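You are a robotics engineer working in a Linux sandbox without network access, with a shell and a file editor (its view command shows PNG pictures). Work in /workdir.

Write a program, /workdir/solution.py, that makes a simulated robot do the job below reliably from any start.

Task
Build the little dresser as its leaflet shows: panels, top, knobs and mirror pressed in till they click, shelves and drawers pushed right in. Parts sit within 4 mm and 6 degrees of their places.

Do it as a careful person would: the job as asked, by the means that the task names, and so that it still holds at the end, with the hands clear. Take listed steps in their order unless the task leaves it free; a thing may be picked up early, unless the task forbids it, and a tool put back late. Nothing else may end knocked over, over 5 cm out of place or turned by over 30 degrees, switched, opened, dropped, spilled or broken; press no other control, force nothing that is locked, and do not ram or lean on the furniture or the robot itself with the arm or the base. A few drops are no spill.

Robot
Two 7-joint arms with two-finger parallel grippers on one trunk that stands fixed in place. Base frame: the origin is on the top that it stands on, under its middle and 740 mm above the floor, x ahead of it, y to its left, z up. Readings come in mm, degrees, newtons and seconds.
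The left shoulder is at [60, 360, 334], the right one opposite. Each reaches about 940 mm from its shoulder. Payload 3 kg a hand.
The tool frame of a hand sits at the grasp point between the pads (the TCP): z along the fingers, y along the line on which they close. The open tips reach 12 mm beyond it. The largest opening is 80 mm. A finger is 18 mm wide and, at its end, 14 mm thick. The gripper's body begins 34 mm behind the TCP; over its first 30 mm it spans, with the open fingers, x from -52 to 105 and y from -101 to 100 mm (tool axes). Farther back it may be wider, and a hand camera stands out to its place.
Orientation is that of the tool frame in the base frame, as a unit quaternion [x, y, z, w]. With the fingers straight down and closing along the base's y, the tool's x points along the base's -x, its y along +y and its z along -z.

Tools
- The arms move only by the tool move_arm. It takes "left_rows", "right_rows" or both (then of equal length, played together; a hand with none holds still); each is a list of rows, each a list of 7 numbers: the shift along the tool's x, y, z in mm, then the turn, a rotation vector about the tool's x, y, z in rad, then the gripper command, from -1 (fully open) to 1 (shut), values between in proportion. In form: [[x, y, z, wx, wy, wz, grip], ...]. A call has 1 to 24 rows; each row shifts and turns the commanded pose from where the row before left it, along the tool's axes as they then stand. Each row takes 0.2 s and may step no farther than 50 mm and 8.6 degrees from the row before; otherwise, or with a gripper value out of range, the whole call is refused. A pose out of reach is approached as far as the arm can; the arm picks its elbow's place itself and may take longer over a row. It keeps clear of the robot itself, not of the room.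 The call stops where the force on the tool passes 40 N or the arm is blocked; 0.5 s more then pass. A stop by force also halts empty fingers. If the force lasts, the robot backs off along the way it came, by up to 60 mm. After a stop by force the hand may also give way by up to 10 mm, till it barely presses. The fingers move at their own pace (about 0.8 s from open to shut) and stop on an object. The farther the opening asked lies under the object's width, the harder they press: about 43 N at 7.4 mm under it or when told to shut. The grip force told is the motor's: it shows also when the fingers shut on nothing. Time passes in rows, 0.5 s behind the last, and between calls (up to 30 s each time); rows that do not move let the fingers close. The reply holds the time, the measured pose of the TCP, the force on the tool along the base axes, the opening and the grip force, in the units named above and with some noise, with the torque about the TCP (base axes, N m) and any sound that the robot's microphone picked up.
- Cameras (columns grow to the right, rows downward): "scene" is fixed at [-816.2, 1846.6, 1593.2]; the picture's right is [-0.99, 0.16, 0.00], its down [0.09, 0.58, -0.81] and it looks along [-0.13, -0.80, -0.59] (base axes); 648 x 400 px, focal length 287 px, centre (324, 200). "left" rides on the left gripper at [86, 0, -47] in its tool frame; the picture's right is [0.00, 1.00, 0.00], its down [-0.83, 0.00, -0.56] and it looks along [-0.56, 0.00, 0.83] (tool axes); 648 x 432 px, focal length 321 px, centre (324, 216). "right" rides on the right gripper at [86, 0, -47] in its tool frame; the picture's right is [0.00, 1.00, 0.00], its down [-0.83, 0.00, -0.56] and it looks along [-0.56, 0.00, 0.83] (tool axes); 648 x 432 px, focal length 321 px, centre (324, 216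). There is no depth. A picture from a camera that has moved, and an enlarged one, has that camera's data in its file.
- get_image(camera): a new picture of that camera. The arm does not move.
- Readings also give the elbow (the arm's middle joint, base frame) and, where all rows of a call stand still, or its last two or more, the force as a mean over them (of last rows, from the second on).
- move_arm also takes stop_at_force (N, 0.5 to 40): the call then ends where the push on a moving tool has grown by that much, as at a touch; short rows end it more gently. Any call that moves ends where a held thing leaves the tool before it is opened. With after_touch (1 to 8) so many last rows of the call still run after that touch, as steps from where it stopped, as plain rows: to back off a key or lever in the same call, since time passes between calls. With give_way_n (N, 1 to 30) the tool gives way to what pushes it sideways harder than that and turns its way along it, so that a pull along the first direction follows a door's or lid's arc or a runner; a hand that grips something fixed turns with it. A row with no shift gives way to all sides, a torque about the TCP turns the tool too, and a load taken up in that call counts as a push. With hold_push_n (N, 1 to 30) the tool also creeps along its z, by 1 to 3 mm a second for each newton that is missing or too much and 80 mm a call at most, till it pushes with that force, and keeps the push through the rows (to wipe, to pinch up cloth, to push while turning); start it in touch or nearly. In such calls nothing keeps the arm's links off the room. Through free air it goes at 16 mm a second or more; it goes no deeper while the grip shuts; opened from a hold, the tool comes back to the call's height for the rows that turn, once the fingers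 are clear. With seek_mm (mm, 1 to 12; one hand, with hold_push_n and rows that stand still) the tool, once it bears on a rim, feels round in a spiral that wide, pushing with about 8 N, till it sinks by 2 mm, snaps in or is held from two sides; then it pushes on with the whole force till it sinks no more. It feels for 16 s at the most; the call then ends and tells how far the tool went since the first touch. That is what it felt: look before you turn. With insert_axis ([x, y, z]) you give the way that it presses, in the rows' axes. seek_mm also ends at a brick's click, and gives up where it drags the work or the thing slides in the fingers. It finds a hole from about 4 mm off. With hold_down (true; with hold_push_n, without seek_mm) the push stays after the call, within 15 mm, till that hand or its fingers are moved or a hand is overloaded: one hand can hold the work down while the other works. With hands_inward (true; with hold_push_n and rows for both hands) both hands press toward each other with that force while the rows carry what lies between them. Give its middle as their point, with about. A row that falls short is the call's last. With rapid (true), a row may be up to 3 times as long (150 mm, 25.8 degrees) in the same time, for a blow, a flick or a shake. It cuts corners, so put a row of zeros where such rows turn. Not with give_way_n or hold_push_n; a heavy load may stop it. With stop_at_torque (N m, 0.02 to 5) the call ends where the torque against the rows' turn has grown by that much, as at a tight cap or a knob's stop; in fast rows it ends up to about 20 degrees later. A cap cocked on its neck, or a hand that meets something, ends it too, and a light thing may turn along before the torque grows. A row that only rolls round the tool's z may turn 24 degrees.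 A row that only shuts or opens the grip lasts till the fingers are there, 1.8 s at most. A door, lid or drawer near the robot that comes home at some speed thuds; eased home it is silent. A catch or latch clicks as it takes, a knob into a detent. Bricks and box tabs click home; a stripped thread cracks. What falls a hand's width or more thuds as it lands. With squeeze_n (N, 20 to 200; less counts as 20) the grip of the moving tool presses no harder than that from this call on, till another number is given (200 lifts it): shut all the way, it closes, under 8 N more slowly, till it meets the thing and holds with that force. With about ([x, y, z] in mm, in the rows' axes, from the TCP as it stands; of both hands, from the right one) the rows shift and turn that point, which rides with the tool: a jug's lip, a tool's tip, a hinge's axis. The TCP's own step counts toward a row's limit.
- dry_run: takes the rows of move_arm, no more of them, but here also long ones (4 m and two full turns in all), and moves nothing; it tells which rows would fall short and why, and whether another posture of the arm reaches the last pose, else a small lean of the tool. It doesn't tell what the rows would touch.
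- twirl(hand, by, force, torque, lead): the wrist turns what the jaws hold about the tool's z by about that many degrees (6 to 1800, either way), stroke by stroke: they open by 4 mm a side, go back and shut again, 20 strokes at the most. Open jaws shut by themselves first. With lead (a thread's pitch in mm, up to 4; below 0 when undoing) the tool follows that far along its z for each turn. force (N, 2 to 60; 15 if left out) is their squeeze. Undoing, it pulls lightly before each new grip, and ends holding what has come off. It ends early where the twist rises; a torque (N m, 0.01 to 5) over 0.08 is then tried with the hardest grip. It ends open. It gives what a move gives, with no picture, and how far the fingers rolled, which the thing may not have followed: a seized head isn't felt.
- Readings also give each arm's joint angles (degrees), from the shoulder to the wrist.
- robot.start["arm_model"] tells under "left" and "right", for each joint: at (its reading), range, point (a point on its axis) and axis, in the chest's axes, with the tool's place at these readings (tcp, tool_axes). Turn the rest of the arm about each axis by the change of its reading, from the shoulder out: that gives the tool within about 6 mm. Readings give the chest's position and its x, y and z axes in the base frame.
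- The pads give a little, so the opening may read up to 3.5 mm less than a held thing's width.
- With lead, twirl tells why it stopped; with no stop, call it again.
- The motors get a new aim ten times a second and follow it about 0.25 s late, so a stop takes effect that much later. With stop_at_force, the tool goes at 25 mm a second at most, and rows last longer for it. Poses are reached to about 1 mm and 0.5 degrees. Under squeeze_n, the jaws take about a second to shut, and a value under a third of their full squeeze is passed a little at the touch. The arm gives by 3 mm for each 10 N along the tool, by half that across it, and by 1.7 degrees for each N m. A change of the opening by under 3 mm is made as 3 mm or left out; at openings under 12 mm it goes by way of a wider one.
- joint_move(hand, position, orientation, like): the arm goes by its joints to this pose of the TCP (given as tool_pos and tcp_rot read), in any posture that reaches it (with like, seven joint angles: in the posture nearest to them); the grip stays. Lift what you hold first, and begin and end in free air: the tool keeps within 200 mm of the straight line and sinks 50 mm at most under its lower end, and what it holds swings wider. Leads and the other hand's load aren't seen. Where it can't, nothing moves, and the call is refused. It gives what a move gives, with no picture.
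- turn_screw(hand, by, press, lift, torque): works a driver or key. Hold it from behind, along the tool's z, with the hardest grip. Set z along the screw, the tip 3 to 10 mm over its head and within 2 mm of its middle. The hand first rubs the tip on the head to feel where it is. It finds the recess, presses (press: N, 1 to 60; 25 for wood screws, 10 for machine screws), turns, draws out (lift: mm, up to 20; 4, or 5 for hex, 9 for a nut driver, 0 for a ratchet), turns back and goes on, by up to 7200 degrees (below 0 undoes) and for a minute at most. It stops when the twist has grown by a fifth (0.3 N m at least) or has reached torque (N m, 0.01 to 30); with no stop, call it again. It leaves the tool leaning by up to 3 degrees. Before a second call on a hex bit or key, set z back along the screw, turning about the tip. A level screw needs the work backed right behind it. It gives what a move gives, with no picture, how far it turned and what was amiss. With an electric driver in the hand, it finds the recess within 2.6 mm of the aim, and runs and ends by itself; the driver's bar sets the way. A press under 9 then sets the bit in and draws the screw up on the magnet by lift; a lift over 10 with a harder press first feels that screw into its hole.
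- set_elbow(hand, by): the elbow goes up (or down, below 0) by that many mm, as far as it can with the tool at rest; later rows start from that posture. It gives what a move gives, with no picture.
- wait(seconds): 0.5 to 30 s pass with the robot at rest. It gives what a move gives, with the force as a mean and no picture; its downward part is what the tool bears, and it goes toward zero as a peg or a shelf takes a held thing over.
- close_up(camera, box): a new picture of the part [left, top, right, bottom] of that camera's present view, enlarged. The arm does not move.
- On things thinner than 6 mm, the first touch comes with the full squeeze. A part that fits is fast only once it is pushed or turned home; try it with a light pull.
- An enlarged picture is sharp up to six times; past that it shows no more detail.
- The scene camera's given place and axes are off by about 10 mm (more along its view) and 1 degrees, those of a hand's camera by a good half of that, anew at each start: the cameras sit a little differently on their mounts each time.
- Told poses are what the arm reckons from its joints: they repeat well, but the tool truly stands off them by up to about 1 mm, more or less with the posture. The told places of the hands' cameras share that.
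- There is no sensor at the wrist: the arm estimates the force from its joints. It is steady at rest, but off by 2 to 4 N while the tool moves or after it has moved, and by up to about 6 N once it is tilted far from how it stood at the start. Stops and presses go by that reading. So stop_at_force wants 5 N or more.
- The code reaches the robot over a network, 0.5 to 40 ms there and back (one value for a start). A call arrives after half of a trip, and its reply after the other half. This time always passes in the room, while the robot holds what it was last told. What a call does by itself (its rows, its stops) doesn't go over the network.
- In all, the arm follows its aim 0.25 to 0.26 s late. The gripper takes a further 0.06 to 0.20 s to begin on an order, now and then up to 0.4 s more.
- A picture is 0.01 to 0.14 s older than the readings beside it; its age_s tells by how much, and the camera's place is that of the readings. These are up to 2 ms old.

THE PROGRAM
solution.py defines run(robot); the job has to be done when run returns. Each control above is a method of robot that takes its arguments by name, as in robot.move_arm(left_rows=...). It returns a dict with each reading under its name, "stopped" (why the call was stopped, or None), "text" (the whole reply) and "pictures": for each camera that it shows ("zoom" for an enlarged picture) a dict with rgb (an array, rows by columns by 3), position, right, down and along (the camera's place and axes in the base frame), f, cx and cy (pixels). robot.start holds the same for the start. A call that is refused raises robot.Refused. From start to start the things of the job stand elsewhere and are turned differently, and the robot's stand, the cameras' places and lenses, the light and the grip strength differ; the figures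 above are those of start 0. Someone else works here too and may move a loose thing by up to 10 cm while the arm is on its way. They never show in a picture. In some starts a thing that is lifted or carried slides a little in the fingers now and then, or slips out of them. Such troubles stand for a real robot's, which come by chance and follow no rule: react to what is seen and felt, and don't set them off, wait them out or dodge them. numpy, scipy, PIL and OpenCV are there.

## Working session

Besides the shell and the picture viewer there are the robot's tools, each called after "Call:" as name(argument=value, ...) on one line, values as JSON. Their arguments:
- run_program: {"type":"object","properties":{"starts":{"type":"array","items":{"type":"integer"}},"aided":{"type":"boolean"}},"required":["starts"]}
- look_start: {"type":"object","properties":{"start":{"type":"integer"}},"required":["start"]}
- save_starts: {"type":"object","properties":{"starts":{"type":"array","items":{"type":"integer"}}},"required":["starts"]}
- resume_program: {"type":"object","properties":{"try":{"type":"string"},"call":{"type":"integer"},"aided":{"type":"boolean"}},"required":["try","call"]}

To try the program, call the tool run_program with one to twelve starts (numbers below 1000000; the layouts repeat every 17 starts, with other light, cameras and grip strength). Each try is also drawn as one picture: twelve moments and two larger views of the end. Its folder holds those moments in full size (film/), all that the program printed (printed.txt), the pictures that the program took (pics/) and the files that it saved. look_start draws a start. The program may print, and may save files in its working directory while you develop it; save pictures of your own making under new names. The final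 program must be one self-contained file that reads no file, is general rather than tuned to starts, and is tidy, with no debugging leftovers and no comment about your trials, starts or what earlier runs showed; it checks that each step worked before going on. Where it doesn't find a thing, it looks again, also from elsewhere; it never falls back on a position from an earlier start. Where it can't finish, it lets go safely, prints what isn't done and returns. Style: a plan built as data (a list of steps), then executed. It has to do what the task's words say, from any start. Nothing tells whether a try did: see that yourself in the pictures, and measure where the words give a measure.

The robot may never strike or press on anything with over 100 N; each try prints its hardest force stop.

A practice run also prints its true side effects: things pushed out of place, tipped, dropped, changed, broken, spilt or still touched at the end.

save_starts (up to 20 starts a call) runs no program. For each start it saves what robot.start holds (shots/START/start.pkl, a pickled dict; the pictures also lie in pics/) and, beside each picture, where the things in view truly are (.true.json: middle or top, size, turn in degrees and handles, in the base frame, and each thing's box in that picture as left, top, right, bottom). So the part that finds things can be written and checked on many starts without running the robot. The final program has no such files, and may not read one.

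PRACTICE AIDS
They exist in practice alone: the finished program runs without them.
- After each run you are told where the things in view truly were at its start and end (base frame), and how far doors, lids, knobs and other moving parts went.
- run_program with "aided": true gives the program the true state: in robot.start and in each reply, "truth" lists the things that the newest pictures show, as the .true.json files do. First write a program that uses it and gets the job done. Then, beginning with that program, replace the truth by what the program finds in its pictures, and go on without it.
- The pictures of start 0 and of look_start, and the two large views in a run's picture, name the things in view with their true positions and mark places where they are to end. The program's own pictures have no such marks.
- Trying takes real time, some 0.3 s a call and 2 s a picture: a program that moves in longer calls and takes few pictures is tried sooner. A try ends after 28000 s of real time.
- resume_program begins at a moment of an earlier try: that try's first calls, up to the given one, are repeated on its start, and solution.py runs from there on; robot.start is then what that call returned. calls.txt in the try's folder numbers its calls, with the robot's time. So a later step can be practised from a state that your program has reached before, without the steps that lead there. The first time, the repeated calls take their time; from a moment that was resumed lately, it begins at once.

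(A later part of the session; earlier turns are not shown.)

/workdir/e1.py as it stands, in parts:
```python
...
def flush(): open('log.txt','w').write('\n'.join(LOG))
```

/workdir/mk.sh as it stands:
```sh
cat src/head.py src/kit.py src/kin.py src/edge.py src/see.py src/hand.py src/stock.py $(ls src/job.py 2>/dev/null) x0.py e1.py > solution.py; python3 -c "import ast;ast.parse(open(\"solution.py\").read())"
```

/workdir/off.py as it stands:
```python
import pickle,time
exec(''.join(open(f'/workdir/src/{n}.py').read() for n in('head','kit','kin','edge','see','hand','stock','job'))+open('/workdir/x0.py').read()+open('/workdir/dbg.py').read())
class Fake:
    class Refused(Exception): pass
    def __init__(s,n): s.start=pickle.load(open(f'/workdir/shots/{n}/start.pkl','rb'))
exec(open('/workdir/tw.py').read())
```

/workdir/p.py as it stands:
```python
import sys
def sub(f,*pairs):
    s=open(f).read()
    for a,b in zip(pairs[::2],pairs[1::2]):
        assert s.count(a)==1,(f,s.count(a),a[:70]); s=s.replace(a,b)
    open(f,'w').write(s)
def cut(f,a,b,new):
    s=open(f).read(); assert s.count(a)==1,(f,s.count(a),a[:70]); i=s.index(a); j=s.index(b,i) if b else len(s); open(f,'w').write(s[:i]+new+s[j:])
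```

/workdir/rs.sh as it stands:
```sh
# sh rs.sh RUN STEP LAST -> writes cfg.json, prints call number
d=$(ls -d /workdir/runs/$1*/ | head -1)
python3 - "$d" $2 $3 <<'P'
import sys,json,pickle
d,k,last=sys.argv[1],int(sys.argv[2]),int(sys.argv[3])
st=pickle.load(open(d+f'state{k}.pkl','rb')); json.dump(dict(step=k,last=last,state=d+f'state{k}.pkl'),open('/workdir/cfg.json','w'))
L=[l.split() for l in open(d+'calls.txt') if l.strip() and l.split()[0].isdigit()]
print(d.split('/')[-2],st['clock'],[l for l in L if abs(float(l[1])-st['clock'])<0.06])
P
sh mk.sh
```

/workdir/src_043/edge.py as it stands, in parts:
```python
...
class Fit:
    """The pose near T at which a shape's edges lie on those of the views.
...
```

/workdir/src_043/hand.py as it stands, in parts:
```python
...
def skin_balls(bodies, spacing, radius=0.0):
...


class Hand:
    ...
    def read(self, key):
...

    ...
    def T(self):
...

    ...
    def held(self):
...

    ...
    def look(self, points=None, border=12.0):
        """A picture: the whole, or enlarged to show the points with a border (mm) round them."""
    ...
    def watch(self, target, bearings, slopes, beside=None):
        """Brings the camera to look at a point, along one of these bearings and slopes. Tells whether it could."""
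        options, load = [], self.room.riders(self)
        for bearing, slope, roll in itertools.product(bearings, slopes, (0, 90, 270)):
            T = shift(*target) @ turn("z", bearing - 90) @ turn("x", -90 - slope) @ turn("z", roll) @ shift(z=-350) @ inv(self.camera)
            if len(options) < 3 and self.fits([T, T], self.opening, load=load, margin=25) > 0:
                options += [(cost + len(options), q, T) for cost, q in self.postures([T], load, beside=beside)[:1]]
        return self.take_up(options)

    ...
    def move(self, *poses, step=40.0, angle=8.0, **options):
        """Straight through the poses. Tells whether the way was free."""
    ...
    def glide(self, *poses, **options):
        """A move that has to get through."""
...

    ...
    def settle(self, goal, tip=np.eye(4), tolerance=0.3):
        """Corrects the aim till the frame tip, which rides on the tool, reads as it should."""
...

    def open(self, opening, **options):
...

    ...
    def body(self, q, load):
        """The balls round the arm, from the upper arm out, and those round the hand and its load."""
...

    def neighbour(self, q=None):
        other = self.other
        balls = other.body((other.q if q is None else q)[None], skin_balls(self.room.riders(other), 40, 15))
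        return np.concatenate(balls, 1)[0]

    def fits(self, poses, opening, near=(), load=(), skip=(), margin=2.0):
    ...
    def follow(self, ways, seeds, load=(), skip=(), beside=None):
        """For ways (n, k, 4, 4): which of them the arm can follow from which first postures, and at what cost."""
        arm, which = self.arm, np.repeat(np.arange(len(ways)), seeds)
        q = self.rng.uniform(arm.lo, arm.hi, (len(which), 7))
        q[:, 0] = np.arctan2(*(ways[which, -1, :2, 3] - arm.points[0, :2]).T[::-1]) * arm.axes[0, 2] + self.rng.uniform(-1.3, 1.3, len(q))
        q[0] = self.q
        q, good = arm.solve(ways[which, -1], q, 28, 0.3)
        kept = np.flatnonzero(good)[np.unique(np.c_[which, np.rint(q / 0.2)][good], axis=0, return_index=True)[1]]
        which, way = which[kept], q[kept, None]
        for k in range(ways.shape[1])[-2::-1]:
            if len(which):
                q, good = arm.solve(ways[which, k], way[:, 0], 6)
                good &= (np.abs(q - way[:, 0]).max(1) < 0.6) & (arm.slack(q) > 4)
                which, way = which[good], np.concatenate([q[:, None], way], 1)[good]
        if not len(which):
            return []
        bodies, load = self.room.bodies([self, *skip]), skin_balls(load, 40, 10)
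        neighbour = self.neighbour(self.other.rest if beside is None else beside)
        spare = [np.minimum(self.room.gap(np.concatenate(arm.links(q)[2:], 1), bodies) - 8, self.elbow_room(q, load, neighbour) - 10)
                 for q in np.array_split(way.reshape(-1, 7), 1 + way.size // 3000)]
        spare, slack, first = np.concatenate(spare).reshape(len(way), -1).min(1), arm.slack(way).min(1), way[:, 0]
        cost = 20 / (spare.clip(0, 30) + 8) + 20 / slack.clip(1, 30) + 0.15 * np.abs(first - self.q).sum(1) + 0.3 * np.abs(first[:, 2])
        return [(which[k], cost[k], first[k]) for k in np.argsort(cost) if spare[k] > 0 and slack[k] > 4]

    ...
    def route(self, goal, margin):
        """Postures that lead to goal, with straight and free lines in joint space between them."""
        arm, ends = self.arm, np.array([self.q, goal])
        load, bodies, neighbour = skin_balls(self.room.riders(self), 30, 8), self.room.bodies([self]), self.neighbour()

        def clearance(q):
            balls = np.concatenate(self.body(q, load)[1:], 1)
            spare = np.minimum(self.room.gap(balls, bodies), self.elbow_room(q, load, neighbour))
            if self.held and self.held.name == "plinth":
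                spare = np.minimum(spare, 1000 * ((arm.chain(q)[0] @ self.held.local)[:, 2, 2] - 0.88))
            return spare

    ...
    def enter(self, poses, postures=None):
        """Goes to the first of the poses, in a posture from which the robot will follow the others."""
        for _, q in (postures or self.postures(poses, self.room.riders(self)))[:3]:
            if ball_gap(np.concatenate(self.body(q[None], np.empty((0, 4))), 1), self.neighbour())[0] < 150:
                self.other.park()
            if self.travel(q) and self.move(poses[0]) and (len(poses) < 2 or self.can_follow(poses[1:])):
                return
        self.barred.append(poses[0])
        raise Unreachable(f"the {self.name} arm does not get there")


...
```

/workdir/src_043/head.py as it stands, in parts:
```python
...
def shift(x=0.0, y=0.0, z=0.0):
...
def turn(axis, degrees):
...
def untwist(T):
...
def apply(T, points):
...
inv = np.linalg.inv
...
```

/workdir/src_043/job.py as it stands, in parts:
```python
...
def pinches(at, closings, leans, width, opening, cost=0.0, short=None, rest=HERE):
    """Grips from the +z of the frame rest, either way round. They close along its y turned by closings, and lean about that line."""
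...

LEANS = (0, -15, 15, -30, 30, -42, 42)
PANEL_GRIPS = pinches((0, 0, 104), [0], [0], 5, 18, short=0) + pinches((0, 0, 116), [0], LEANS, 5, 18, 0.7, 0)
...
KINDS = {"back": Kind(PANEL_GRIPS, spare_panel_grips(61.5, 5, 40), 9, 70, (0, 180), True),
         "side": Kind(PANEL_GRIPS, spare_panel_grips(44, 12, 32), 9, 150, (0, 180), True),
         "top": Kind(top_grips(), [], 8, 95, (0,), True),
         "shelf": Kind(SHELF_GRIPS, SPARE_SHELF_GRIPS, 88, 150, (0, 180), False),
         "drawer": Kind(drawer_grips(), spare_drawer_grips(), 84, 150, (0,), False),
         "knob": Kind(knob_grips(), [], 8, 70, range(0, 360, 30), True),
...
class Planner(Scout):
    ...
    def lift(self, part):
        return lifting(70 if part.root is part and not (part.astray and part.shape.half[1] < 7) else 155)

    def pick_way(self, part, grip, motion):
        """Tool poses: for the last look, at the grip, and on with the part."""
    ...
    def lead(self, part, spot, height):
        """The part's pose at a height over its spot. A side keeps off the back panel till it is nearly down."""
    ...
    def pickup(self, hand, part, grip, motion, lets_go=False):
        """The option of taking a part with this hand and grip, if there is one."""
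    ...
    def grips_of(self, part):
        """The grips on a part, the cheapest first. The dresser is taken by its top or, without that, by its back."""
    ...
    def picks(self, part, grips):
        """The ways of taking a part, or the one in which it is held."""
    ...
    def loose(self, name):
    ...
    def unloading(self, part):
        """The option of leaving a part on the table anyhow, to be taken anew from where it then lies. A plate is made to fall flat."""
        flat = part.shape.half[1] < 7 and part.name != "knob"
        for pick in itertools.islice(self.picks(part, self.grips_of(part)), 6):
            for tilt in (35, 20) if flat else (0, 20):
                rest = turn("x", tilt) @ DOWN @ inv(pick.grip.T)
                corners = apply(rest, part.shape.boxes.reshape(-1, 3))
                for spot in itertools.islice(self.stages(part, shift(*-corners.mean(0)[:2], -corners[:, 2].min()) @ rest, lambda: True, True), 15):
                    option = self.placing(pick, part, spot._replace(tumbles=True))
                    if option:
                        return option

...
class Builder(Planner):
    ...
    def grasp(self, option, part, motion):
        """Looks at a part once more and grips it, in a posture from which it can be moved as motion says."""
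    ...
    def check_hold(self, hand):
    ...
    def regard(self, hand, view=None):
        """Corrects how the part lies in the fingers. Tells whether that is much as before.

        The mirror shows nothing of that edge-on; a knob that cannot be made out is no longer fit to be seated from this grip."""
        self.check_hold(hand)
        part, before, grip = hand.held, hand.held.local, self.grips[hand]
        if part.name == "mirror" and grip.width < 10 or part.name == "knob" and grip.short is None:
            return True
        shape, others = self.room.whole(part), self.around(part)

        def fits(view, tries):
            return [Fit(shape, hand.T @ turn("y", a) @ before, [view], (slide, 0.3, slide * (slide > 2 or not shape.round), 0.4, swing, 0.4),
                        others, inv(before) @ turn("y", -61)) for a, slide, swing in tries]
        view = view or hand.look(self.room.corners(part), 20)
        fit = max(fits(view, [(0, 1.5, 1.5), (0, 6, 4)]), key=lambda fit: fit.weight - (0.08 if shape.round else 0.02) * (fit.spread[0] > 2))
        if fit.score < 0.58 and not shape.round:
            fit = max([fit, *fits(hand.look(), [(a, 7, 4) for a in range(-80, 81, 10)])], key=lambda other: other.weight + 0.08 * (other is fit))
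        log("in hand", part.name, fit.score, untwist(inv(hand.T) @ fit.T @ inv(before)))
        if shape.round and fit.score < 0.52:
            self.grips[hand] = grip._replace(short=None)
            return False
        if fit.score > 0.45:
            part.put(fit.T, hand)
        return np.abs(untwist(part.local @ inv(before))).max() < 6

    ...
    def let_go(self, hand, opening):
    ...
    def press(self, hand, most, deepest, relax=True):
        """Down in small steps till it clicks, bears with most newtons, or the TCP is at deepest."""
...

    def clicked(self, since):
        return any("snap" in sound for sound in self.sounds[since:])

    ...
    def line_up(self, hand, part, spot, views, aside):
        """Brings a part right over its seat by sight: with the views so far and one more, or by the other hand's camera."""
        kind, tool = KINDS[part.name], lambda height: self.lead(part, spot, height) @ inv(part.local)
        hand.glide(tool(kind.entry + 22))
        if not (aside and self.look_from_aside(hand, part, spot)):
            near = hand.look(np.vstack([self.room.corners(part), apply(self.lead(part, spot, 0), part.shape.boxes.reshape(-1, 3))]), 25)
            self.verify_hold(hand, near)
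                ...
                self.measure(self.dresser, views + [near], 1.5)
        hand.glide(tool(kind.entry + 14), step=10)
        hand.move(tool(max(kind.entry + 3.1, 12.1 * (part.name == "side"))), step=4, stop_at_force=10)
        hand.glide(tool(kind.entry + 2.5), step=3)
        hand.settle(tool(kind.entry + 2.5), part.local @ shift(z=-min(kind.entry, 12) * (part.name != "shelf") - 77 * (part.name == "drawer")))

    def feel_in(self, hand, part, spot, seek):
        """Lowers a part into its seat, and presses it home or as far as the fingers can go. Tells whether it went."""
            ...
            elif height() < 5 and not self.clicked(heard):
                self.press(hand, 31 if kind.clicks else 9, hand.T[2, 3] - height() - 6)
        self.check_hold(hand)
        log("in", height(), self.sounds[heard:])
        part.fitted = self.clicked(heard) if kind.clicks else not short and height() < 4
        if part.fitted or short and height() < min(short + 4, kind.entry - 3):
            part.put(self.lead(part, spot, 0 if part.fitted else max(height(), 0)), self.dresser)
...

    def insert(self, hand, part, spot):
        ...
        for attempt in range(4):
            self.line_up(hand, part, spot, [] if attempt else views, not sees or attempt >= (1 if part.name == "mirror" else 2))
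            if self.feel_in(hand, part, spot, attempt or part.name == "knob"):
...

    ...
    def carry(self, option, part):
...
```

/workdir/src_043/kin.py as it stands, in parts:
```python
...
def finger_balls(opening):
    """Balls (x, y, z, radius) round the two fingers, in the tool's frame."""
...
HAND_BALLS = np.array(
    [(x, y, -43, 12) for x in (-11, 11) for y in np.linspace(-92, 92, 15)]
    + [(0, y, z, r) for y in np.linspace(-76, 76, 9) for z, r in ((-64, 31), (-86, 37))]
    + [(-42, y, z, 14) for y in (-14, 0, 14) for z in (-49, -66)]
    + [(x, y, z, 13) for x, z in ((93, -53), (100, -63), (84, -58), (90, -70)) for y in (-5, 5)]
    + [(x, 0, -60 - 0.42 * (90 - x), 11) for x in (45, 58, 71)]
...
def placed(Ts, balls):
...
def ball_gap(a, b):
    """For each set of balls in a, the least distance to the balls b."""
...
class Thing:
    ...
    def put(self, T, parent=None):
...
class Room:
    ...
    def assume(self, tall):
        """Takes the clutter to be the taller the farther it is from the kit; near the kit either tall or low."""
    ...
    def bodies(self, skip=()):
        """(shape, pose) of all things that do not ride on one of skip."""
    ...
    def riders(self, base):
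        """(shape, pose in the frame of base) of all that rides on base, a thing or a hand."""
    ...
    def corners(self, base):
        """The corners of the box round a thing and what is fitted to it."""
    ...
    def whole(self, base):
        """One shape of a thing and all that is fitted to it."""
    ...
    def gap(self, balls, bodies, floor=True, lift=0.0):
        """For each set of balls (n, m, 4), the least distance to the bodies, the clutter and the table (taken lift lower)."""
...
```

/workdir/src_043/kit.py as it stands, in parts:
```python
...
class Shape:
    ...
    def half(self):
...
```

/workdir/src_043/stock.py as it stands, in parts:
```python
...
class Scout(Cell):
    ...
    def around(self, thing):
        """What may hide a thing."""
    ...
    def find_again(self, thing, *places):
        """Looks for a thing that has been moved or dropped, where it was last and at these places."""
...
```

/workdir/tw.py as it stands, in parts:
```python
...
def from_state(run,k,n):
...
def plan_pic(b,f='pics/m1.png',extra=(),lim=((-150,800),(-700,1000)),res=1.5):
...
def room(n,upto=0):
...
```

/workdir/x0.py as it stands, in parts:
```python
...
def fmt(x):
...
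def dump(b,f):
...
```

View /workdir/pics/m1.png

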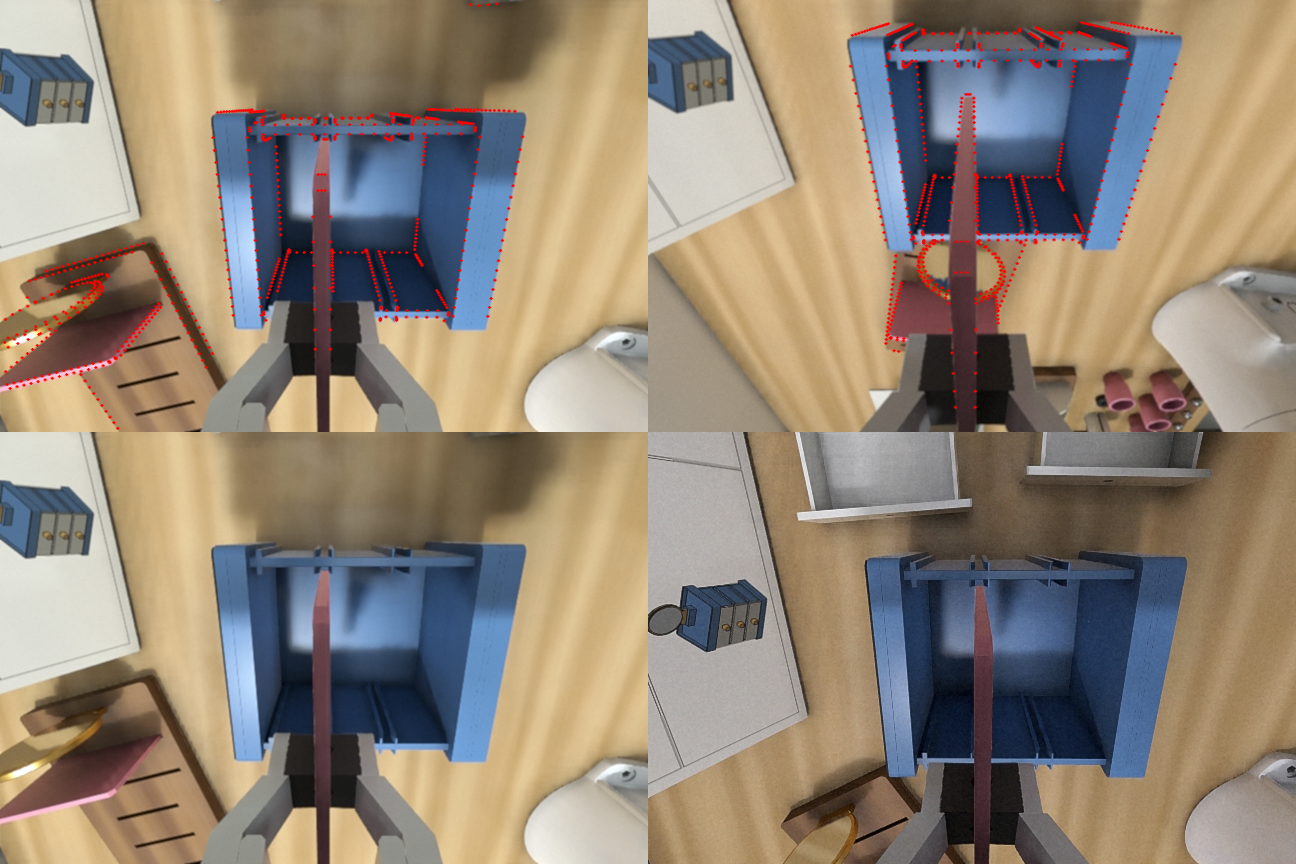

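```bash
cd /workdir && python3 - <<'E'
from p import *
sub('src/hand.py','''        """Brings the camera to look at a point, along one of these bearings and slopes. Tells whether it could."""
        options, load = [], self.room.riders(self)
''','''        """Brings the camera to look at a point past the other arm, along one of these bearings and slopes. Tells whether it could."""
        options, load, neighbour = [], self.room.riders(self), self.neighbour(beside)
''','''            if len(options) < 3 and self.fits([T, T], self.opening, load=load, margin=25) > 0:
''','''            sight = np.c_[apply(T @ self.camera, np.outer(range(0, 280, 30), (0, 0, 1))), np.full(10, 20)]
            if len(options) < 3 and ball_gap(sight, neighbour) > 0 and self.fits([T, T], self.opening, load=load, margin=25) > 0:
''','''    def neighbour(self, q=None):
        other = self.other
        balls = other.body((other.q if q is None else q)[None], skin_balls(self.room.riders(other), 40, 15))
''','''    def neighbour(self, q=None):
        """The balls round the other arm and its load, in a posture or else parked."""
        other = self.other
        balls = other.body((other.rest if q is None else q)[None], skin_balls(self.room.riders(other), 40, 15))
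''','''        bodies, load = self.room.bodies([self, *skip]), skin_balls(load, 40, 10)
        neighbour = self.neighbour(self.other.rest if beside is None else beside)
''','''        bodies, load, neighbour = self.room.bodies([self, *skip]), skin_balls(load, 40, 10), self.neighbour(beside)
''','self.room.bodies([self]), self.neighbour()','self.room.bodies([self]), self.neighbour(self.other.q)','1), self.neighbour())[0] < 150','1), self.neighbour(self.other.q))[0] < 150')
cut('src/job.py','''        The mirror shows nothing of that edge-on;''','''        if fit.score < 0.58 and not shape.round:''','''        Edge-on, a panel shows little of that and other plates nothing. A knob that cannot be made out is no longer fit to be seated so."""
        self.check_hold(hand)
        part, before, grip = hand.held, hand.held.local, self.grips[hand]
        edge_on = part.name in PLATES and grip.width < 10
        if edge_on and part.name in ("shelf", "mirror") or part.name == "knob" and grip.short is None:
            return True
        shape, others = self.room.whole(part), self.around(part)

        def fits(view, tries):
            return [Fit(shape, hand.T @ turn("y", a) @ before, [view], (slide, 0.3, slide * (slide > 2 or not shape.round), 0.4, swing, 0.4),
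                        others, inv(before) @ turn("y", -61)) for a, slide, swing in tries]
        kept, slid = fits(view or hand.look(self.room.corners(part), 20), [(0, 0.4, 0.3) if edge_on else (0, 1.5, 1.5), (0, 6, 4)])
        fit = slid if slid.weight > kept.weight + (0.08 if edge_on or shape.round else 0.02) else kept
''')
sub('src/job.py','''LEANS = (0, -15''','''PLATES = ("back", "side", "shelf", "mirror")
LEANS = (0, -15''','''not (part.astray and part.shape.half[1] < 7)''','''not (part.astray and part.name in PLATES)''','''        flat = part.shape.half[1] < 7 and part.name != "knob"
''','''''','''(35, 20) if flat else''','''(35, 20) if part.name in PLATES else''','''attempt >= (1 if part.name == "mirror" else 2)''','''attempt >= (1 if part.name in PLATES else 2)''',
'''        hand.glide(tool(kind.entry + 14), step=10)
        hand.move(tool(max(kind.entry + 3.1, 12.1 * (part.name == "side"))), step=4, stop_at_force=10)
''','''        hand.move(tool(kind.entry + 14), tool(max(kind.entry + 3.1, 12.1 * (part.name == "side"))), step=4, stop_at_force=10)
''','''                self.press(hand, 31 if kind.clicks else 9, hand.T[2, 3] - height() - 6)
''','''                self.press(hand, 31 if kind.clicks else 9, hand.T[2, 3] - height() - 6)
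                if kind.clicks and not self.clicked(heard) and height() < 3:
                    self.right_itself(hand)
                    self.press(hand, 31, hand.T[2, 3] - height() - 6)
''','''    def clicked(self, since):''','''    def right_itself(self, hand):
        """Eases the grip for a moment, so that a part that is cocked in its seat can settle."""
        hand.open(self.grips[hand].opening)
        hand.open(0)

    def clicked(self, since):''')
E
grep -n "neighbour(" src/*.py dbg.py t7.py x0.py | cut -c1-170; sh mk.sh; echo '{"last":99,"drop":{"back":1,"top":1,"knob":1}}' > cfg.json
```

```text
src/hand.py:81:        options, load, neighbour = [], self.room.riders(self), self.neighbour(beside)
src/hand.py:151:    def neighbour(self, q=None):
src/hand.py:184:        bodies, load, neighbour = self.room.bodies([self, *skip]), skin_balls(load, 40, 10), self.neighbour(beside)
src/hand.py:213:        load, bodies, neighbour = skin_balls(self.room.riders(self), 30, 8), self.room.bodies([self]), self.neighbour(self.other.q)
src/hand.py:300:            if ball_gap(np.concatenate(self.body(q[None], np.empty((0, 4))), 1), self.neighbour(self.other.q))[0] < 150:
dbg.py:58:        print('   room',h.room.gap(balls,h.room.bodies([h,*skip])).reshape(shape).min(0)[:8],'own',h.elbow_room(q,skin_balls(load,40,10),h.neighbour(h.other.res
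t7.py:13:print('own',h.elbow_room(q,np.empty((0,4)),h.neighbour(h.other.rest)))
```

```bash
cd /workdir && python3 - <<'E'
from p import *
sub('src/job.py','''by the other hand's camera."""
        kind, tool''','''by the other hand's camera. Tells whether it got there."""
        kind, tool''','''        hand.move(tool(kind.entry + 14), tool(max(kind.entry + 3.1, 12.1 * (part.name == "side"))), step=4, stop_at_force=10)
''','''        if not hand.move(tool(kind.entry + 14), tool(max(kind.entry + 3.1, 12.1 * (part.name == "side"))), step=4, stop_at_force=10):
            return False
''','''77 * (part.name == "drawer")))
''','''77 * (part.name == "drawer")))
        return True
''','''            self.line_up(hand, part, spot, [] if attempt else views, not sees or attempt >= (1 if part.name in PLATES else 2))
            if self.feel_in(hand, part, spot, attempt or part.name == "knob"):
                return self.let_go(hand, self.grips[hand].opening)
            hand.glide(shift(z=(self.lead(part, spot, KINDS[part.name].entry + 10) - part.T)[2, 3]) @ hand.T, step=5)
''','''            aside = not sees or attempt >= (1 if part.name in PLATES else 2)
            if self.line_up(hand, part, spot, [] if attempt else views, aside) and self.feel_in(hand, part, spot, attempt or part.name == "knob"):
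                return self.let_go(hand, self.grips[hand].opening)
            hand.glide(shift(z=(self.lead(part, spot, KINDS[part.name].entry + 22) - part.T)[2, 3]) @ hand.T, step=5)
''')
E
sh mk.sh; echo '{"last":1,"drop":{"back":1}}' > cfg.json
```

```text
(no output)
```

Call:
run_program(starts=[0,2,4,6,8,10])

```text
start 0: the program ran to its end; ended at 213 s after 169 calls; force stops 0; side effects: none; picture: runs/045_start0/film.png
truly, at the start (base frame, mm): dresser plinth middle [429.0, 23.0, 9.0], turned 161.0 degrees; slide-in shelf middle [532.0, 281.0, 49.0], turned 1.0 degrees; slide-in shelf middle [533.0, 240.0, 49.0], turned 1.0 degrees; little drawer middle [414.0, -116.0, 19.0], turned -180.0 degrees; little drawer middle [226.0, -234.0, 19.0], turned -146.0 degrees; back panel middle [530.0, 404.0, 80.0], turned 1.0 degrees; side panel middle [531.0, 363.0, 80.0], turned -89.0 degrees; side panel middle [532.0, 322.0, 80.0], turned -89.0 degrees; dresser top middle [257.0, 296.0, 14.0], turned 28.0 degrees; round mirror middle [533.0, 199.0, 57.0], turned 1.0 degrees; dresser leaflet middle [646.0, -58.0, 133.0], turned -90.0 degrees; panel block middle [532.0, 302.0, 10.0], turned -89.0 degrees; knob block middle [425.0, -219.0, 9.0], turned -72.0 degrees; dish divider middle [265.0, 495.0, 35.0], turned -180.0 degrees; dish divider middle [265.0, 535.0, 35.0], turned -180.0 degrees; dish divider middle [265.0, 575.0, 35.0], turned -180.0 degrees
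truly, at the end (base frame, mm): dresser plinth middle [429.0, 23.0, 9.0], turned 161.0 degrees; slide-in shelf middle [532.0, 281.0, 49.0], turned 1.0 degrees; slide-in shelf middle [533.0, 240.0, 49.0], turned 1.0 degrees; little drawer middle [262.0, -89.0, 19.0], turned 180.0 degrees; little drawer middle [414.0, -116.0, 19.0], turned -180.0 degrees; little drawer middle [226.0, -234.0, 19.0], turned -146.0 degrees; back panel middle [414.0, -19.0, 79.0], turned -19.0 degrees; side panel middle [531.0, 363.0, 80.0], turned -89.0 degrees; side panel middle [531.0, 322.0, 80.0], turned -89.0 degrees; dresser top middle [257.0, 296.0, 14.0], turned 28.0 degrees; drawer knob middle [425.0, -219.0, 20.0], turned -72.0 degrees; drawer knob middle [505.0, -195.0, 8.0], turned -91.0 degrees; round mirror middle [533.0, 199.0, 57.0], turned 1.0 degrees; dresser leaflet middle [646.0, -58.0, 133.0], turned -90.0 degrees; knob block middle [425.0, -219.0, 9.0], turned -72.0 degrees; panel block middle [532.0, 302.0, 10.0], turned -89.0 degrees
press the back panel in: the left arm was stopped on its way
press the back panel in: the back is not where it was

start 2: the program ran to its end; ended at 179 s after 128 calls; force stops 0; side effects: none; picture: runs/045_start2/film.png
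truly, at the start (base frame, mm): dresser plinth middle [301.0, 79.0, 9.0], turned 1.0 degrees; slide-in shelf middle [512.0, 288.0, 49.0], turned 19.0 degrees; slide-in shelf middle [526.0, 250.0, 49.0], turned 19.0 degrees; little drawer middle [430.0, -75.0, 19.0], turned 177.0 degrees; little drawer middle [237.0, -247.0, 19.0], turned 170.0 degrees; back panel middle [471.0, 404.0, 80.0], turned 19.0 degrees; side panel middle [485.0, 366.0, 80.0], turned -71.0 degrees; side panel middle [499.0, 327.0, 80.0], turned -71.0 degrees; dresser top middle [302.0, 274.0, 14.0], turned 79.0 degrees; round mirror middle [539.0, 211.0, 57.0], turned 19.0 degrees; dresser leaflet middle [620.0, -88.0, 133.0], turned -91.0 degrees; panel block middle [505.0, 308.0, 10.0], turned -71.0 degrees; dish divider middle [265.0, 495.0, 35.0], turned -180.0 degrees; knob block middle [422.0, -205.0, 9.0], turned -83.0 degrees; dish divider middle [265.0, 535.0, 35.0], turned -180.0 degrees; dish divider middle [265.0, 575.0, 35.0], turned -180.0 degrees
truly, at the end (base frame, mm): dresser plinth middle [301.0, 79.0, 9.0], turned 1.0 degrees; slide-in shelf middle [512.0, 288.0, 49.0], turned 19.0 degrees; slide-in shelf middle [526.0, 250.0, 49.0], turned 19.0 degrees; little drawer middle [268.0, -93.0, 19.0], turned 154.0 degrees; little drawer middle [430.0, -75.0, 19.0], turned 177.0 degrees; little drawer middle [237.0, -247.0, 19.0], turned 170.0 degrees; back panel middle [447.0, 471.0, 14.0], turned 19.0 degrees; side panel middle [485.0, 366.0, 80.0], turned -71.0 degrees; side panel middle [499.0, 327.0, 80.0], turned -71.0 degrees; dresser top middle [302.0, 274.0, 14.0], turned 79.0 degrees; round mirror middle [539.0, 211.0, 57.0], turned 19.0 degrees
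press the back panel in: the right arm was stopped on its way
press the back panel in: the back is not where it was
press the back panel in: no grip gets the back to its place
press the back panel in: no grip gets the back to its place
FAILED 1

start 4: the program ran to its end; ended at 248 s after 185 calls; force stops 0; side effects: none; picture: runs/045_start4/film.png
truly, at the start (base frame, mm): dresser plinth middle [341.0, 462.0, 9.0], turned 151.0 degrees; slide-in shelf middle [497.0, 671.0, 49.0], turned -8.0 degrees; slide-in shelf middle [492.0, 630.0, 49.0], turned -8.0 degrees; little drawer middle [236.0, 303.0, 19.0], turned 180.0 degrees; little drawer middle [444.0, 301.0, 19.0], turned 179.0 degrees; little drawer middle [284.0, 149.0, 19.0], turned -179.0 degrees; back panel middle [514.0, 793.0, 80.0], turned -8.0 degrees; side panel middle [508.0, 752.0, 80.0], turned -98.0 degrees; side panel middle [503.0, 712.0, 80.0], turned -98.0 degrees; dresser top middle [182.0, 661.0, 14.0], turned -104.0 degrees; drawer knob middle [451.0, 125.0, 8.0], turned -118.0 degrees; drawer knob middle [512.0, 86.0, 8.0], turned 35.0 degrees; round mirror middle [486.0, 590.0, 57.0], turned -8.0 degrees; knob block middle [434.0, 176.0, 9.0], turned -90.0 degrees; white corner tray middle [469.0, -40.0, 15.0], turned -90.0 degrees; dresser leaflet middle [627.0, 328.0, 133.0], turned -88.0 degrees
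truly, at the end (base frame, mm): dresser plinth middle [341.0, 462.0, 9.0], turned 151.0 degrees; slide-in shelf middle [497.0, 671.0, 49.0], turned -8.0 degrees; slide-in shelf middle [492.0, 630.0, 49.0], turned -8.0 degrees; little drawer middle [236.0, 303.0, 19.0], turned 180.0 degrees; little drawer middle [444.0, 301.0, 19.0], turned 179.0 degrees; little drawer middle [284.0, 149.0, 19.0], turned -179.0 degrees; back panel middle [319.0, 423.0, 79.0], turned -29.0 degrees; side panel middle [508.0, 752.0, 80.0], turned -98.0 degrees; side panel middle [503.0, 712.0, 80.0], turned -98.0 degrees; dresser top middle [182.0, 661.0, 14.0], turned -104.0 degrees; round mirror middle [486.0, 590.0, 57.0], turned -8.0 degrees; dresser leaflet middle [627.0, 328.0, 133.0], turned -88.0 degrees; knob block middle [434.0, 176.0, 9.0], turned -90.0 degrees; panel block middle [500.0, 691.0, 10.0], turned -98.0 degrees
press the back panel in: the left hand did not get where it should
press the back panel in: the back is not where it was

start 6: the program ran to its end; ended at 213 s after 171 calls; force stops 0; side effects: none; picture: runs/045_start6/film.png
truly, at the start (base frame, mm): dresser plinth middle [295.0, 139.0, 9.0], turned -120.0 degrees; slide-in shelf middle [495.0, 375.0, 49.0], turned -1.0 degrees; slide-in shelf middle [494.0, 334.0, 49.0], turned -1.0 degrees; little drawer middle [250.0, -19.0, 19.0], turned 177.0 degrees; little drawer middle [425.0, -14.0, 19.0], turned -180.0 degrees; little drawer middle [256.0, -163.0, 19.0], turned 174.0 degrees; back panel middle [497.0, 498.0, 80.0], turned -1.0 degrees; side panel middle [497.0, 457.0, 80.0], turned -91.0 degrees; side panel middle [496.0, 416.0, 80.0], turned -91.0 degrees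; dresser top middle [265.0, 412.0, 14.0], turned 26.0 degrees; round mirror middle [494.0, 293.0, 57.0], turned -1.0 degrees; dresser leaflet middle [626.0, 31.0, 133.0], turned -90.0 degrees; dish divider middle [265.0, 595.0, 35.0], turned -180.0 degrees; dish divider middle [265.0, 635.0, 35.0], turned -180.0 degrees; panel block middle [495.0, 396.0, 10.0], turned -91.0 degrees; dish divider middle [265.0, 675.0, 35.0], turned -180.0 degrees
truly, at the end (base frame, mm): dresser plinth middle [295.0, 138.0, 9.0], turned -121.0 degrees; little drawer middle [250.0, -19.0, 19.0], turned 177.0 degrees; little drawer middle [425.0, -14.0, 19.0], turned -180.0 degrees; little drawer middle [256.0, -163.0, 19.0], turned 174.0 degrees; back panel middle [333.0, 116.0, 79.0], turned -121.0 degrees; side panel middle [496.0, 457.0, 80.0], turned -91.0 degrees; side panel middle [495.0, 416.0, 80.0], turned -91.0 degrees; dresser top middle [265.0, 412.0, 14.0], turned 26.0 degrees; drawer knob middle [380.0, -108.0, 20.0], turned -126.0 degrees; drawer knob middle [421.0, -137.0, 20.0], turned -126.0 degrees; drawer knob middle [462.0, -166.0, 20.0], turned -126.0 degrees; dresser leaflet middle [626.0, 31.0, 133.0], turned -90.0 degrees; knob block middle [421.0, -137.0, 9.0], turned -126.0 degrees; panel block middle [495.0, 396.0, 10.0], turned -91.0 degrees
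press the back panel in: the left hand did not get where it should
press the back panel in: the back is not where it was

start 8: the program ran to its end; ended at 235 s after 189 calls; force stops 0; side effects: none; picture: runs/045_start8/film.png
truly, at the start (base frame, mm): dresser plinth middle [373.0, 94.0, 9.0], turned 28.0 degrees; slide-in shelf middle [465.0, 300.0, 49.0], turned 15.0 degrees; slide-in shelf middle [476.0, 261.0, 49.0], turned 15.0 degrees; little drawer middle [436.0, -121.0, 19.0], turned 177.0 degrees; little drawer middle [229.0, -240.0, 19.0], turned -157.0 degrees; back panel middle [434.0, 419.0, 80.0], turned 15.0 degrees; side panel middle [444.0, 380.0, 80.0], turned -75.0 degrees; side panel middle [455.0, 340.0, 80.0], turned -75.0 degrees; dresser top middle [262.0, 284.0, 14.0], turned -21.0 degrees; drawer knob middle [475.0, -296.0, 8.0], turned 109.0 degrees; round mirror middle [486.0, 221.0, 57.0], turned 15.0 degrees; dresser leaflet middle [628.0, -66.0, 133.0], turned -89.0 degrees; panel block middle [460.0, 320.0, 10.0], turned -75.0 degrees; knob block middle [430.0, -230.0, 9.0], turned -90.0 degrees; dish divider middle [265.0, 495.0, 35.0], turned -180.0 degrees; dish divider middle [265.0, 535.0, 35.0], turned -180.0 degrees
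truly, at the end (base frame, mm): dresser plinth middle [373.0, 94.0, 9.0], turned 28.0 degrees; slide-in shelf middle [465.0, 300.0, 49.0], turned 15.0 degrees; slide-in shelf middle [476.0, 261.0, 49.0], turned 15.0 degrees; little drawer middle [264.0, -89.0, 19.0], turned 149.0 degrees; little drawer middle [436.0, -121.0, 19.0], turned 177.0 degrees; little drawer middle [229.0, -240.0, 19.0], turned -157.0 degrees; back panel middle [352.0, 133.0, 79.0], turned 28.0 degrees; side panel middle [444.0, 379.0, 80.0], turned -75.0 degrees; side panel middle [455.0, 340.0, 80.0], turned -75.0 degrees; dresser top middle [262.0, 284.0, 14.0], turned -21.0 degrees; round mirror middle [486.0, 221.0, 57.0], turned 15.0 degrees; panel block middle [460.0, 320.0, 10.0], turned -75.0 degrees; dresser leaflet middle [628.0, -66.0, 133.0], turned -89.0 degrees; dish divider middle [265.0, 495.0, 35.0], turned -180.0 degrees; knob block middle [430.0, -230.0, 9.0], turned -90.0 degrees; dish divider middle [265.0, 535.0, 35.0], turned -180.0 degrees
press the back panel in: the left arm was stopped on its way
press the back panel in: the back is not where it was

start 10: the program ran to its end; ended at 234 s after 181 calls; force stops 0; side effects: none; picture: runs/045_start10/film.png
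truly, at the start (base frame, mm): dresser plinth middle [393.0, 31.0, 9.0], turned -24.0 degrees; slide-in shelf middle [493.0, 295.0, 49.0], turned -6.0 degrees; slide-in shelf middle [488.0, 254.0, 49.0], turned -6.0 degrees; little drawer middle [411.0, -113.0, 19.0], turned -179.0 degrees; back panel middle [506.0, 417.0, 80.0], turned -6.0 degrees; side panel middle [502.0, 377.0, 80.0], turned -96.0 degrees; side panel middle [497.0, 336.0, 80.0], turned -96.0 degrees; dresser top middle [305.0, 214.0, 14.0], turned 17.0 degrees; round mirror middle [484.0, 214.0, 57.0], turned -6.0 degrees; dresser leaflet middle [623.0, -62.0, 133.0], turned -92.0 degrees; panel block middle [495.0, 316.0, 10.0], turned -96.0 degrees; knob block middle [420.0, -212.0, 9.0], turned -86.0 degrees; dish divider middle [265.0, 495.0, 35.0], turned -180.0 degrees; dish divider middle [265.0, 535.0, 35.0], turned -180.0 degrees; carousel leaflet middle [459.0, 750.0, 133.0], turned -90.0 degrees; dish divider middle [265.0, 575.0, 35.0], turned -180.0 degrees
truly, at the end (base frame, mm): dresser plinth middle [393.0, 31.0, 9.0], turned -24.0 degrees; slide-in shelf middle [493.0, 295.0, 49.0], turned -6.0 degrees; slide-in shelf middle [488.0, 254.0, 49.0], turned -6.0 degrees; little drawer middle [411.0, -113.0, 19.0], turned -179.0 degrees; little drawer middle [199.0, -208.0, 19.0], turned 149.0 degrees; back panel middle [411.0, 71.0, 79.0], turned -24.0 degrees; side panel middle [502.0, 377.0, 80.0], turned -96.0 degrees; side panel middle [497.0, 336.0, 80.0], turned -96.0 degrees; dresser top middle [305.0, 214.0, 14.0], turned 17.0 degrees; drawer knob middle [420.0, -212.0, 20.0], turned -86.0 degrees; drawer knob middle [482.0, -268.0, 8.0], turned 122.0 degrees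; round mirror middle [484.0, 214.0, 57.0], turned -6.0 degrees; dresser leaflet middle [623.0, -62.0, 133.0], turned -92.0 degrees; panel block middle [495.0, 316.0, 10.0], turned -96.0 degrees; knob block middle [420.0, -212.0, 9.0], turned -86.0 degrees
press the back panel in: the left arm was stopped on its way
press the back panel in: the back is not where it was
```

```bash
cd /workdir && grep -h "again\|^carry\|^aside\|^in \[*[0-9]" runs/045*/log.txt | cut -c1-130; cat > t9.py <<'E'
# python3 t9.py RUN_startN step name -> why no pick
exec(open('off.py').read())
import sys
run=sys.argv[1]; b=from_state(run,int(sys.argv[2]),int(run.split('start')[1])%17); b.room.assume(False)
for h in b.hands: b.reading[h.name+'_joint angles']=np.degrees(h.rest).tolist()
part=[p for p in b.loose(sys.argv[3]) if p.astray or p.parent in b.hands][0]; print(fmt(untwist(part.T)),fmt(part.T[2,:3]))
for g in b.grips_of(part):
    way=b.pick_way(part,g,b.lift(part))
    if way[0][2,2]>-0.2: continue
    h=b.hands[0]; T=way[1]; balls=placed([T],np.vstack([HAND_BALLS,finger_balls(g.opening)]))
    r=min((round(float(b.room.gap(balls,[(t.shape,t.T)],False)[0]),1),t.name) for t in b.room.things if t is not part)
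    print(fmt(untwist(g.T)),'fit',fmt(h.fits(way[:2],g.opening,[part.root])),fmt(h.fits(way[1:],g.opening,[part.root],skip=[part])),r,'floor',fmt(b.room.gap(balls,[])),[bool(b.pickup(h,part,g,b.lift(part))) for h in b.hands])
plan_pic(b,res=2)
E
python3 t9.py 045_start2 2 back
```

```text
carry back left 4.21 [0.0 0.0 104.0 180.0 0.0 0.0] False
again back [526.5 403.3 0.0] 4 0.86 186.34 [529.8 404.1 18.6 0.2 -0.1 -179.2]
carry back left 4.21 [0.0 0.0 104.0 180.0 0.0 0.0] False
in 0.28 ['heard: snap']
carry back left 4.93 [0.0 0.0 104.0 0.0 180.0 0.0] False
again back [508.0 417.2 0.0] 4 0.75 137.18 [506.6 418.4 18.8 0.5 -0.3 -6.2]
carry back left 5.00 [0.0 0.0 104.0 0.0 180.0 0.0] False
carry back right 6.79 [0.0 0.0 116.0 0.0 150.0 0.0] False
again back [446.3 466.7 0.0] 4 0.85 106.86 [466.4 414.3 21.4 20.7 -124.2 -109.9]
carry back left 9.60 [0.0 0.0 116.0 -0.0 -150.0 -0.0] False
again back [515.7 792.2 0.0] 4 0.80 160.49 [514.3 792.3 19.4 0.3 0.3 172.5]
carry back left 10.08 [0.0 0.0 116.0 173.9 0.0 46.6] False
in 0.06 ['heard: snap']
carry back left 6.67 [0.0 0.0 104.0 0.0 180.0 0.0] False
again back [498.0 498.4 0.0] 4 0.86 185.02 [495.9 498.7 19.2 0.1 -0.0 -0.9]
carry back left 7.14 [0.0 0.0 104.0 0.0 180.0 0.0] False
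in 0.32 ['heard: snap']
carry back left 7.86 [0.0 0.0 116.0 -178.5 -0.0 23.5] False
again back [429.0 451.9 0.0] 4 0.83 177.56 [433.7 419.2 18.8 0.1 -0.0 14.7]
carry back left 7.92 [0.0 0.0 116.0 -0.0 -165.0 -0.0] False
in 7.88 []
aside 0.74 [0.4 1.1 0.5 0.2 -0.1 0.2]
[466.4 414.3 21.4 20.7 -124.2 -109.9] [0.0 1.0 -0.1]
[0.0 10.3 132.7 69.3 -69.3 69.3] fit -45.70 -45.70 (-43.7, 'leaflet') floor [1.7] [False, False]
[0.0 10.3 132.7 69.3 69.3 -69.3] fit -45.70 -45.70 (-43.7, 'leaflet') floor [1.7] [False, False]
```

```bash
cd /workdir && cat > exp.py <<'E'
part=b.loose('shelf')[0]; part.astray=True; b.room.assume(False)
opt=b.unloading(part); log('opt',opt and untwist(opt.spot.T))
try: b.carry(opt,part)
except Missing: b.find_again(part)
dump(b,'state50.pkl'); log('lying',untwist(part.T),b.reading['clock']); flush()
for d in (22,10):
    gs=[g for a in (90,-90) for sx in (-1,1) for sy in (-1,1) for g in pinches((sx*(56-d*.707),sy*(44-d*.707),10.8),[45*sx*sy],[0],2*(d+9),2*(d+9)+12,0,None,turn('x',a)@shift(z=-44))]
    o=min(b.picks(part,gs),key=lambda o:o.cost); h=o.hand
    try:
        b.grasp(o,part,b.lift(part)); log('held',h.width); h.look(); h.glide(shift(z=15)@h.aim,step=3); log('lifted',h.width); h.look(); h.glide(shift(z=-15)@h.aim,step=3); part.put(part.T); b.let_go(h,80)
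    except Trouble as e: log('T',e)
    b.find_again(part); flush()
E
sh rs.sh 043_start41 7 6
```

```text
043_start41 375.9 [['328', '375.9', 's', 'move_arm'], ['329', '375.9', 's', 'close_up']]
```

```bash
cd /workdir && cat cfg.json && cat exp.py && cat e1.py && wc -l src/*.py
```

```text
{"step": 7, "last": 6, "state": "/workdir/runs/043_start41/state7.pkl"}part=b.loose('shelf')[0]; part.astray=True; b.room.assume(False)
opt=b.unloading(part); log('opt',opt and untwist(opt.spot.T))
try: b.carry(opt,part)
except Missing: b.find_again(part)
dump(b,'state50.pkl'); log('lying',untwist(part.T),b.reading['clock']); flush()
for d in (22,10):
    gs=[g for a in (90,-90) for sx in (-1,1) for sy in (-1,1) for g in pinches((sx*(56-d*.707),sy*(44-d*.707),10.8),[45*sx*sy],[0],2*(d+9),2*(d+9)+12,0,None,turn('x',a)@shift(z=-44))]
    o=min(b.picks(part,gs),key=lambda o:o.cost); h=o.hand
    try:
        b.grasp(o,part,b.lift(part)); log('held',h.width); h.look(); h.glide(shift(z=15)@h.aim,step=3); log('lifted',h.width); h.look(); h.glide(shift(z=-15)@h.aim,step=3); part.put(part.T); b.let_go(h,80)
    except Trouble as e: log('T',e)
    b.find_again(part); flush()
import os,json,traceback,signal
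def _alarm(*a): raise RuntimeError('too slow')
def run(robot):
    cfg=json.load(open('/workdir/cfg.json')); b=Builder(robot); first=0; k=-1
    DROP.update(cfg.get('drop',{})); DRNG[0]=np.random.default_rng(int(abs(robot.start['left_tool_pos'][0])*10)+cfg.get('seed',0))
    if robot.start['clock']>1: first=cfg['step']; restore(b,cfg['state'])
    try:
        for k,step in list(enumerate(PLAN))[first:cfg.get('last',99)+1]:
            try: signal.signal(signal.SIGALRM,_alarm); signal.alarm(900)
            except ValueError: pass
            t=time.process_time(); log('==',k,step.words); ok=b.attempt(step); dump(b,f'state{k+1}.pkl'); log('done',k,ok,'clock',b.reading['clock'],'cpu',time.process_time()-t); flush()
            if not ok: print('FAILED',k); b.give_up(); break
        if os.path.exists('/workdir/exp.py'): exec(open('/workdir/exp.py').read(),globals()|{'b':b})
    except Trouble as e: log('TROUBLE',e); print('TROUBLE',k,e)
    except Exception: print(traceback.format_exc()[-900:])
    try: signal.alarm(0)
    except ValueError: pass
    flush()
def flush(): open('log.txt','w').write('\n'.join(LOG))
   148 src/edge.py
   318 src/hand.py
    88 src/head.py
   749 src/job.py
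   199 src/kin.py
   146 src/kit.py
    10 src/main.py
   165 src/see.py
   281 src/stock.py
  2104 total
```

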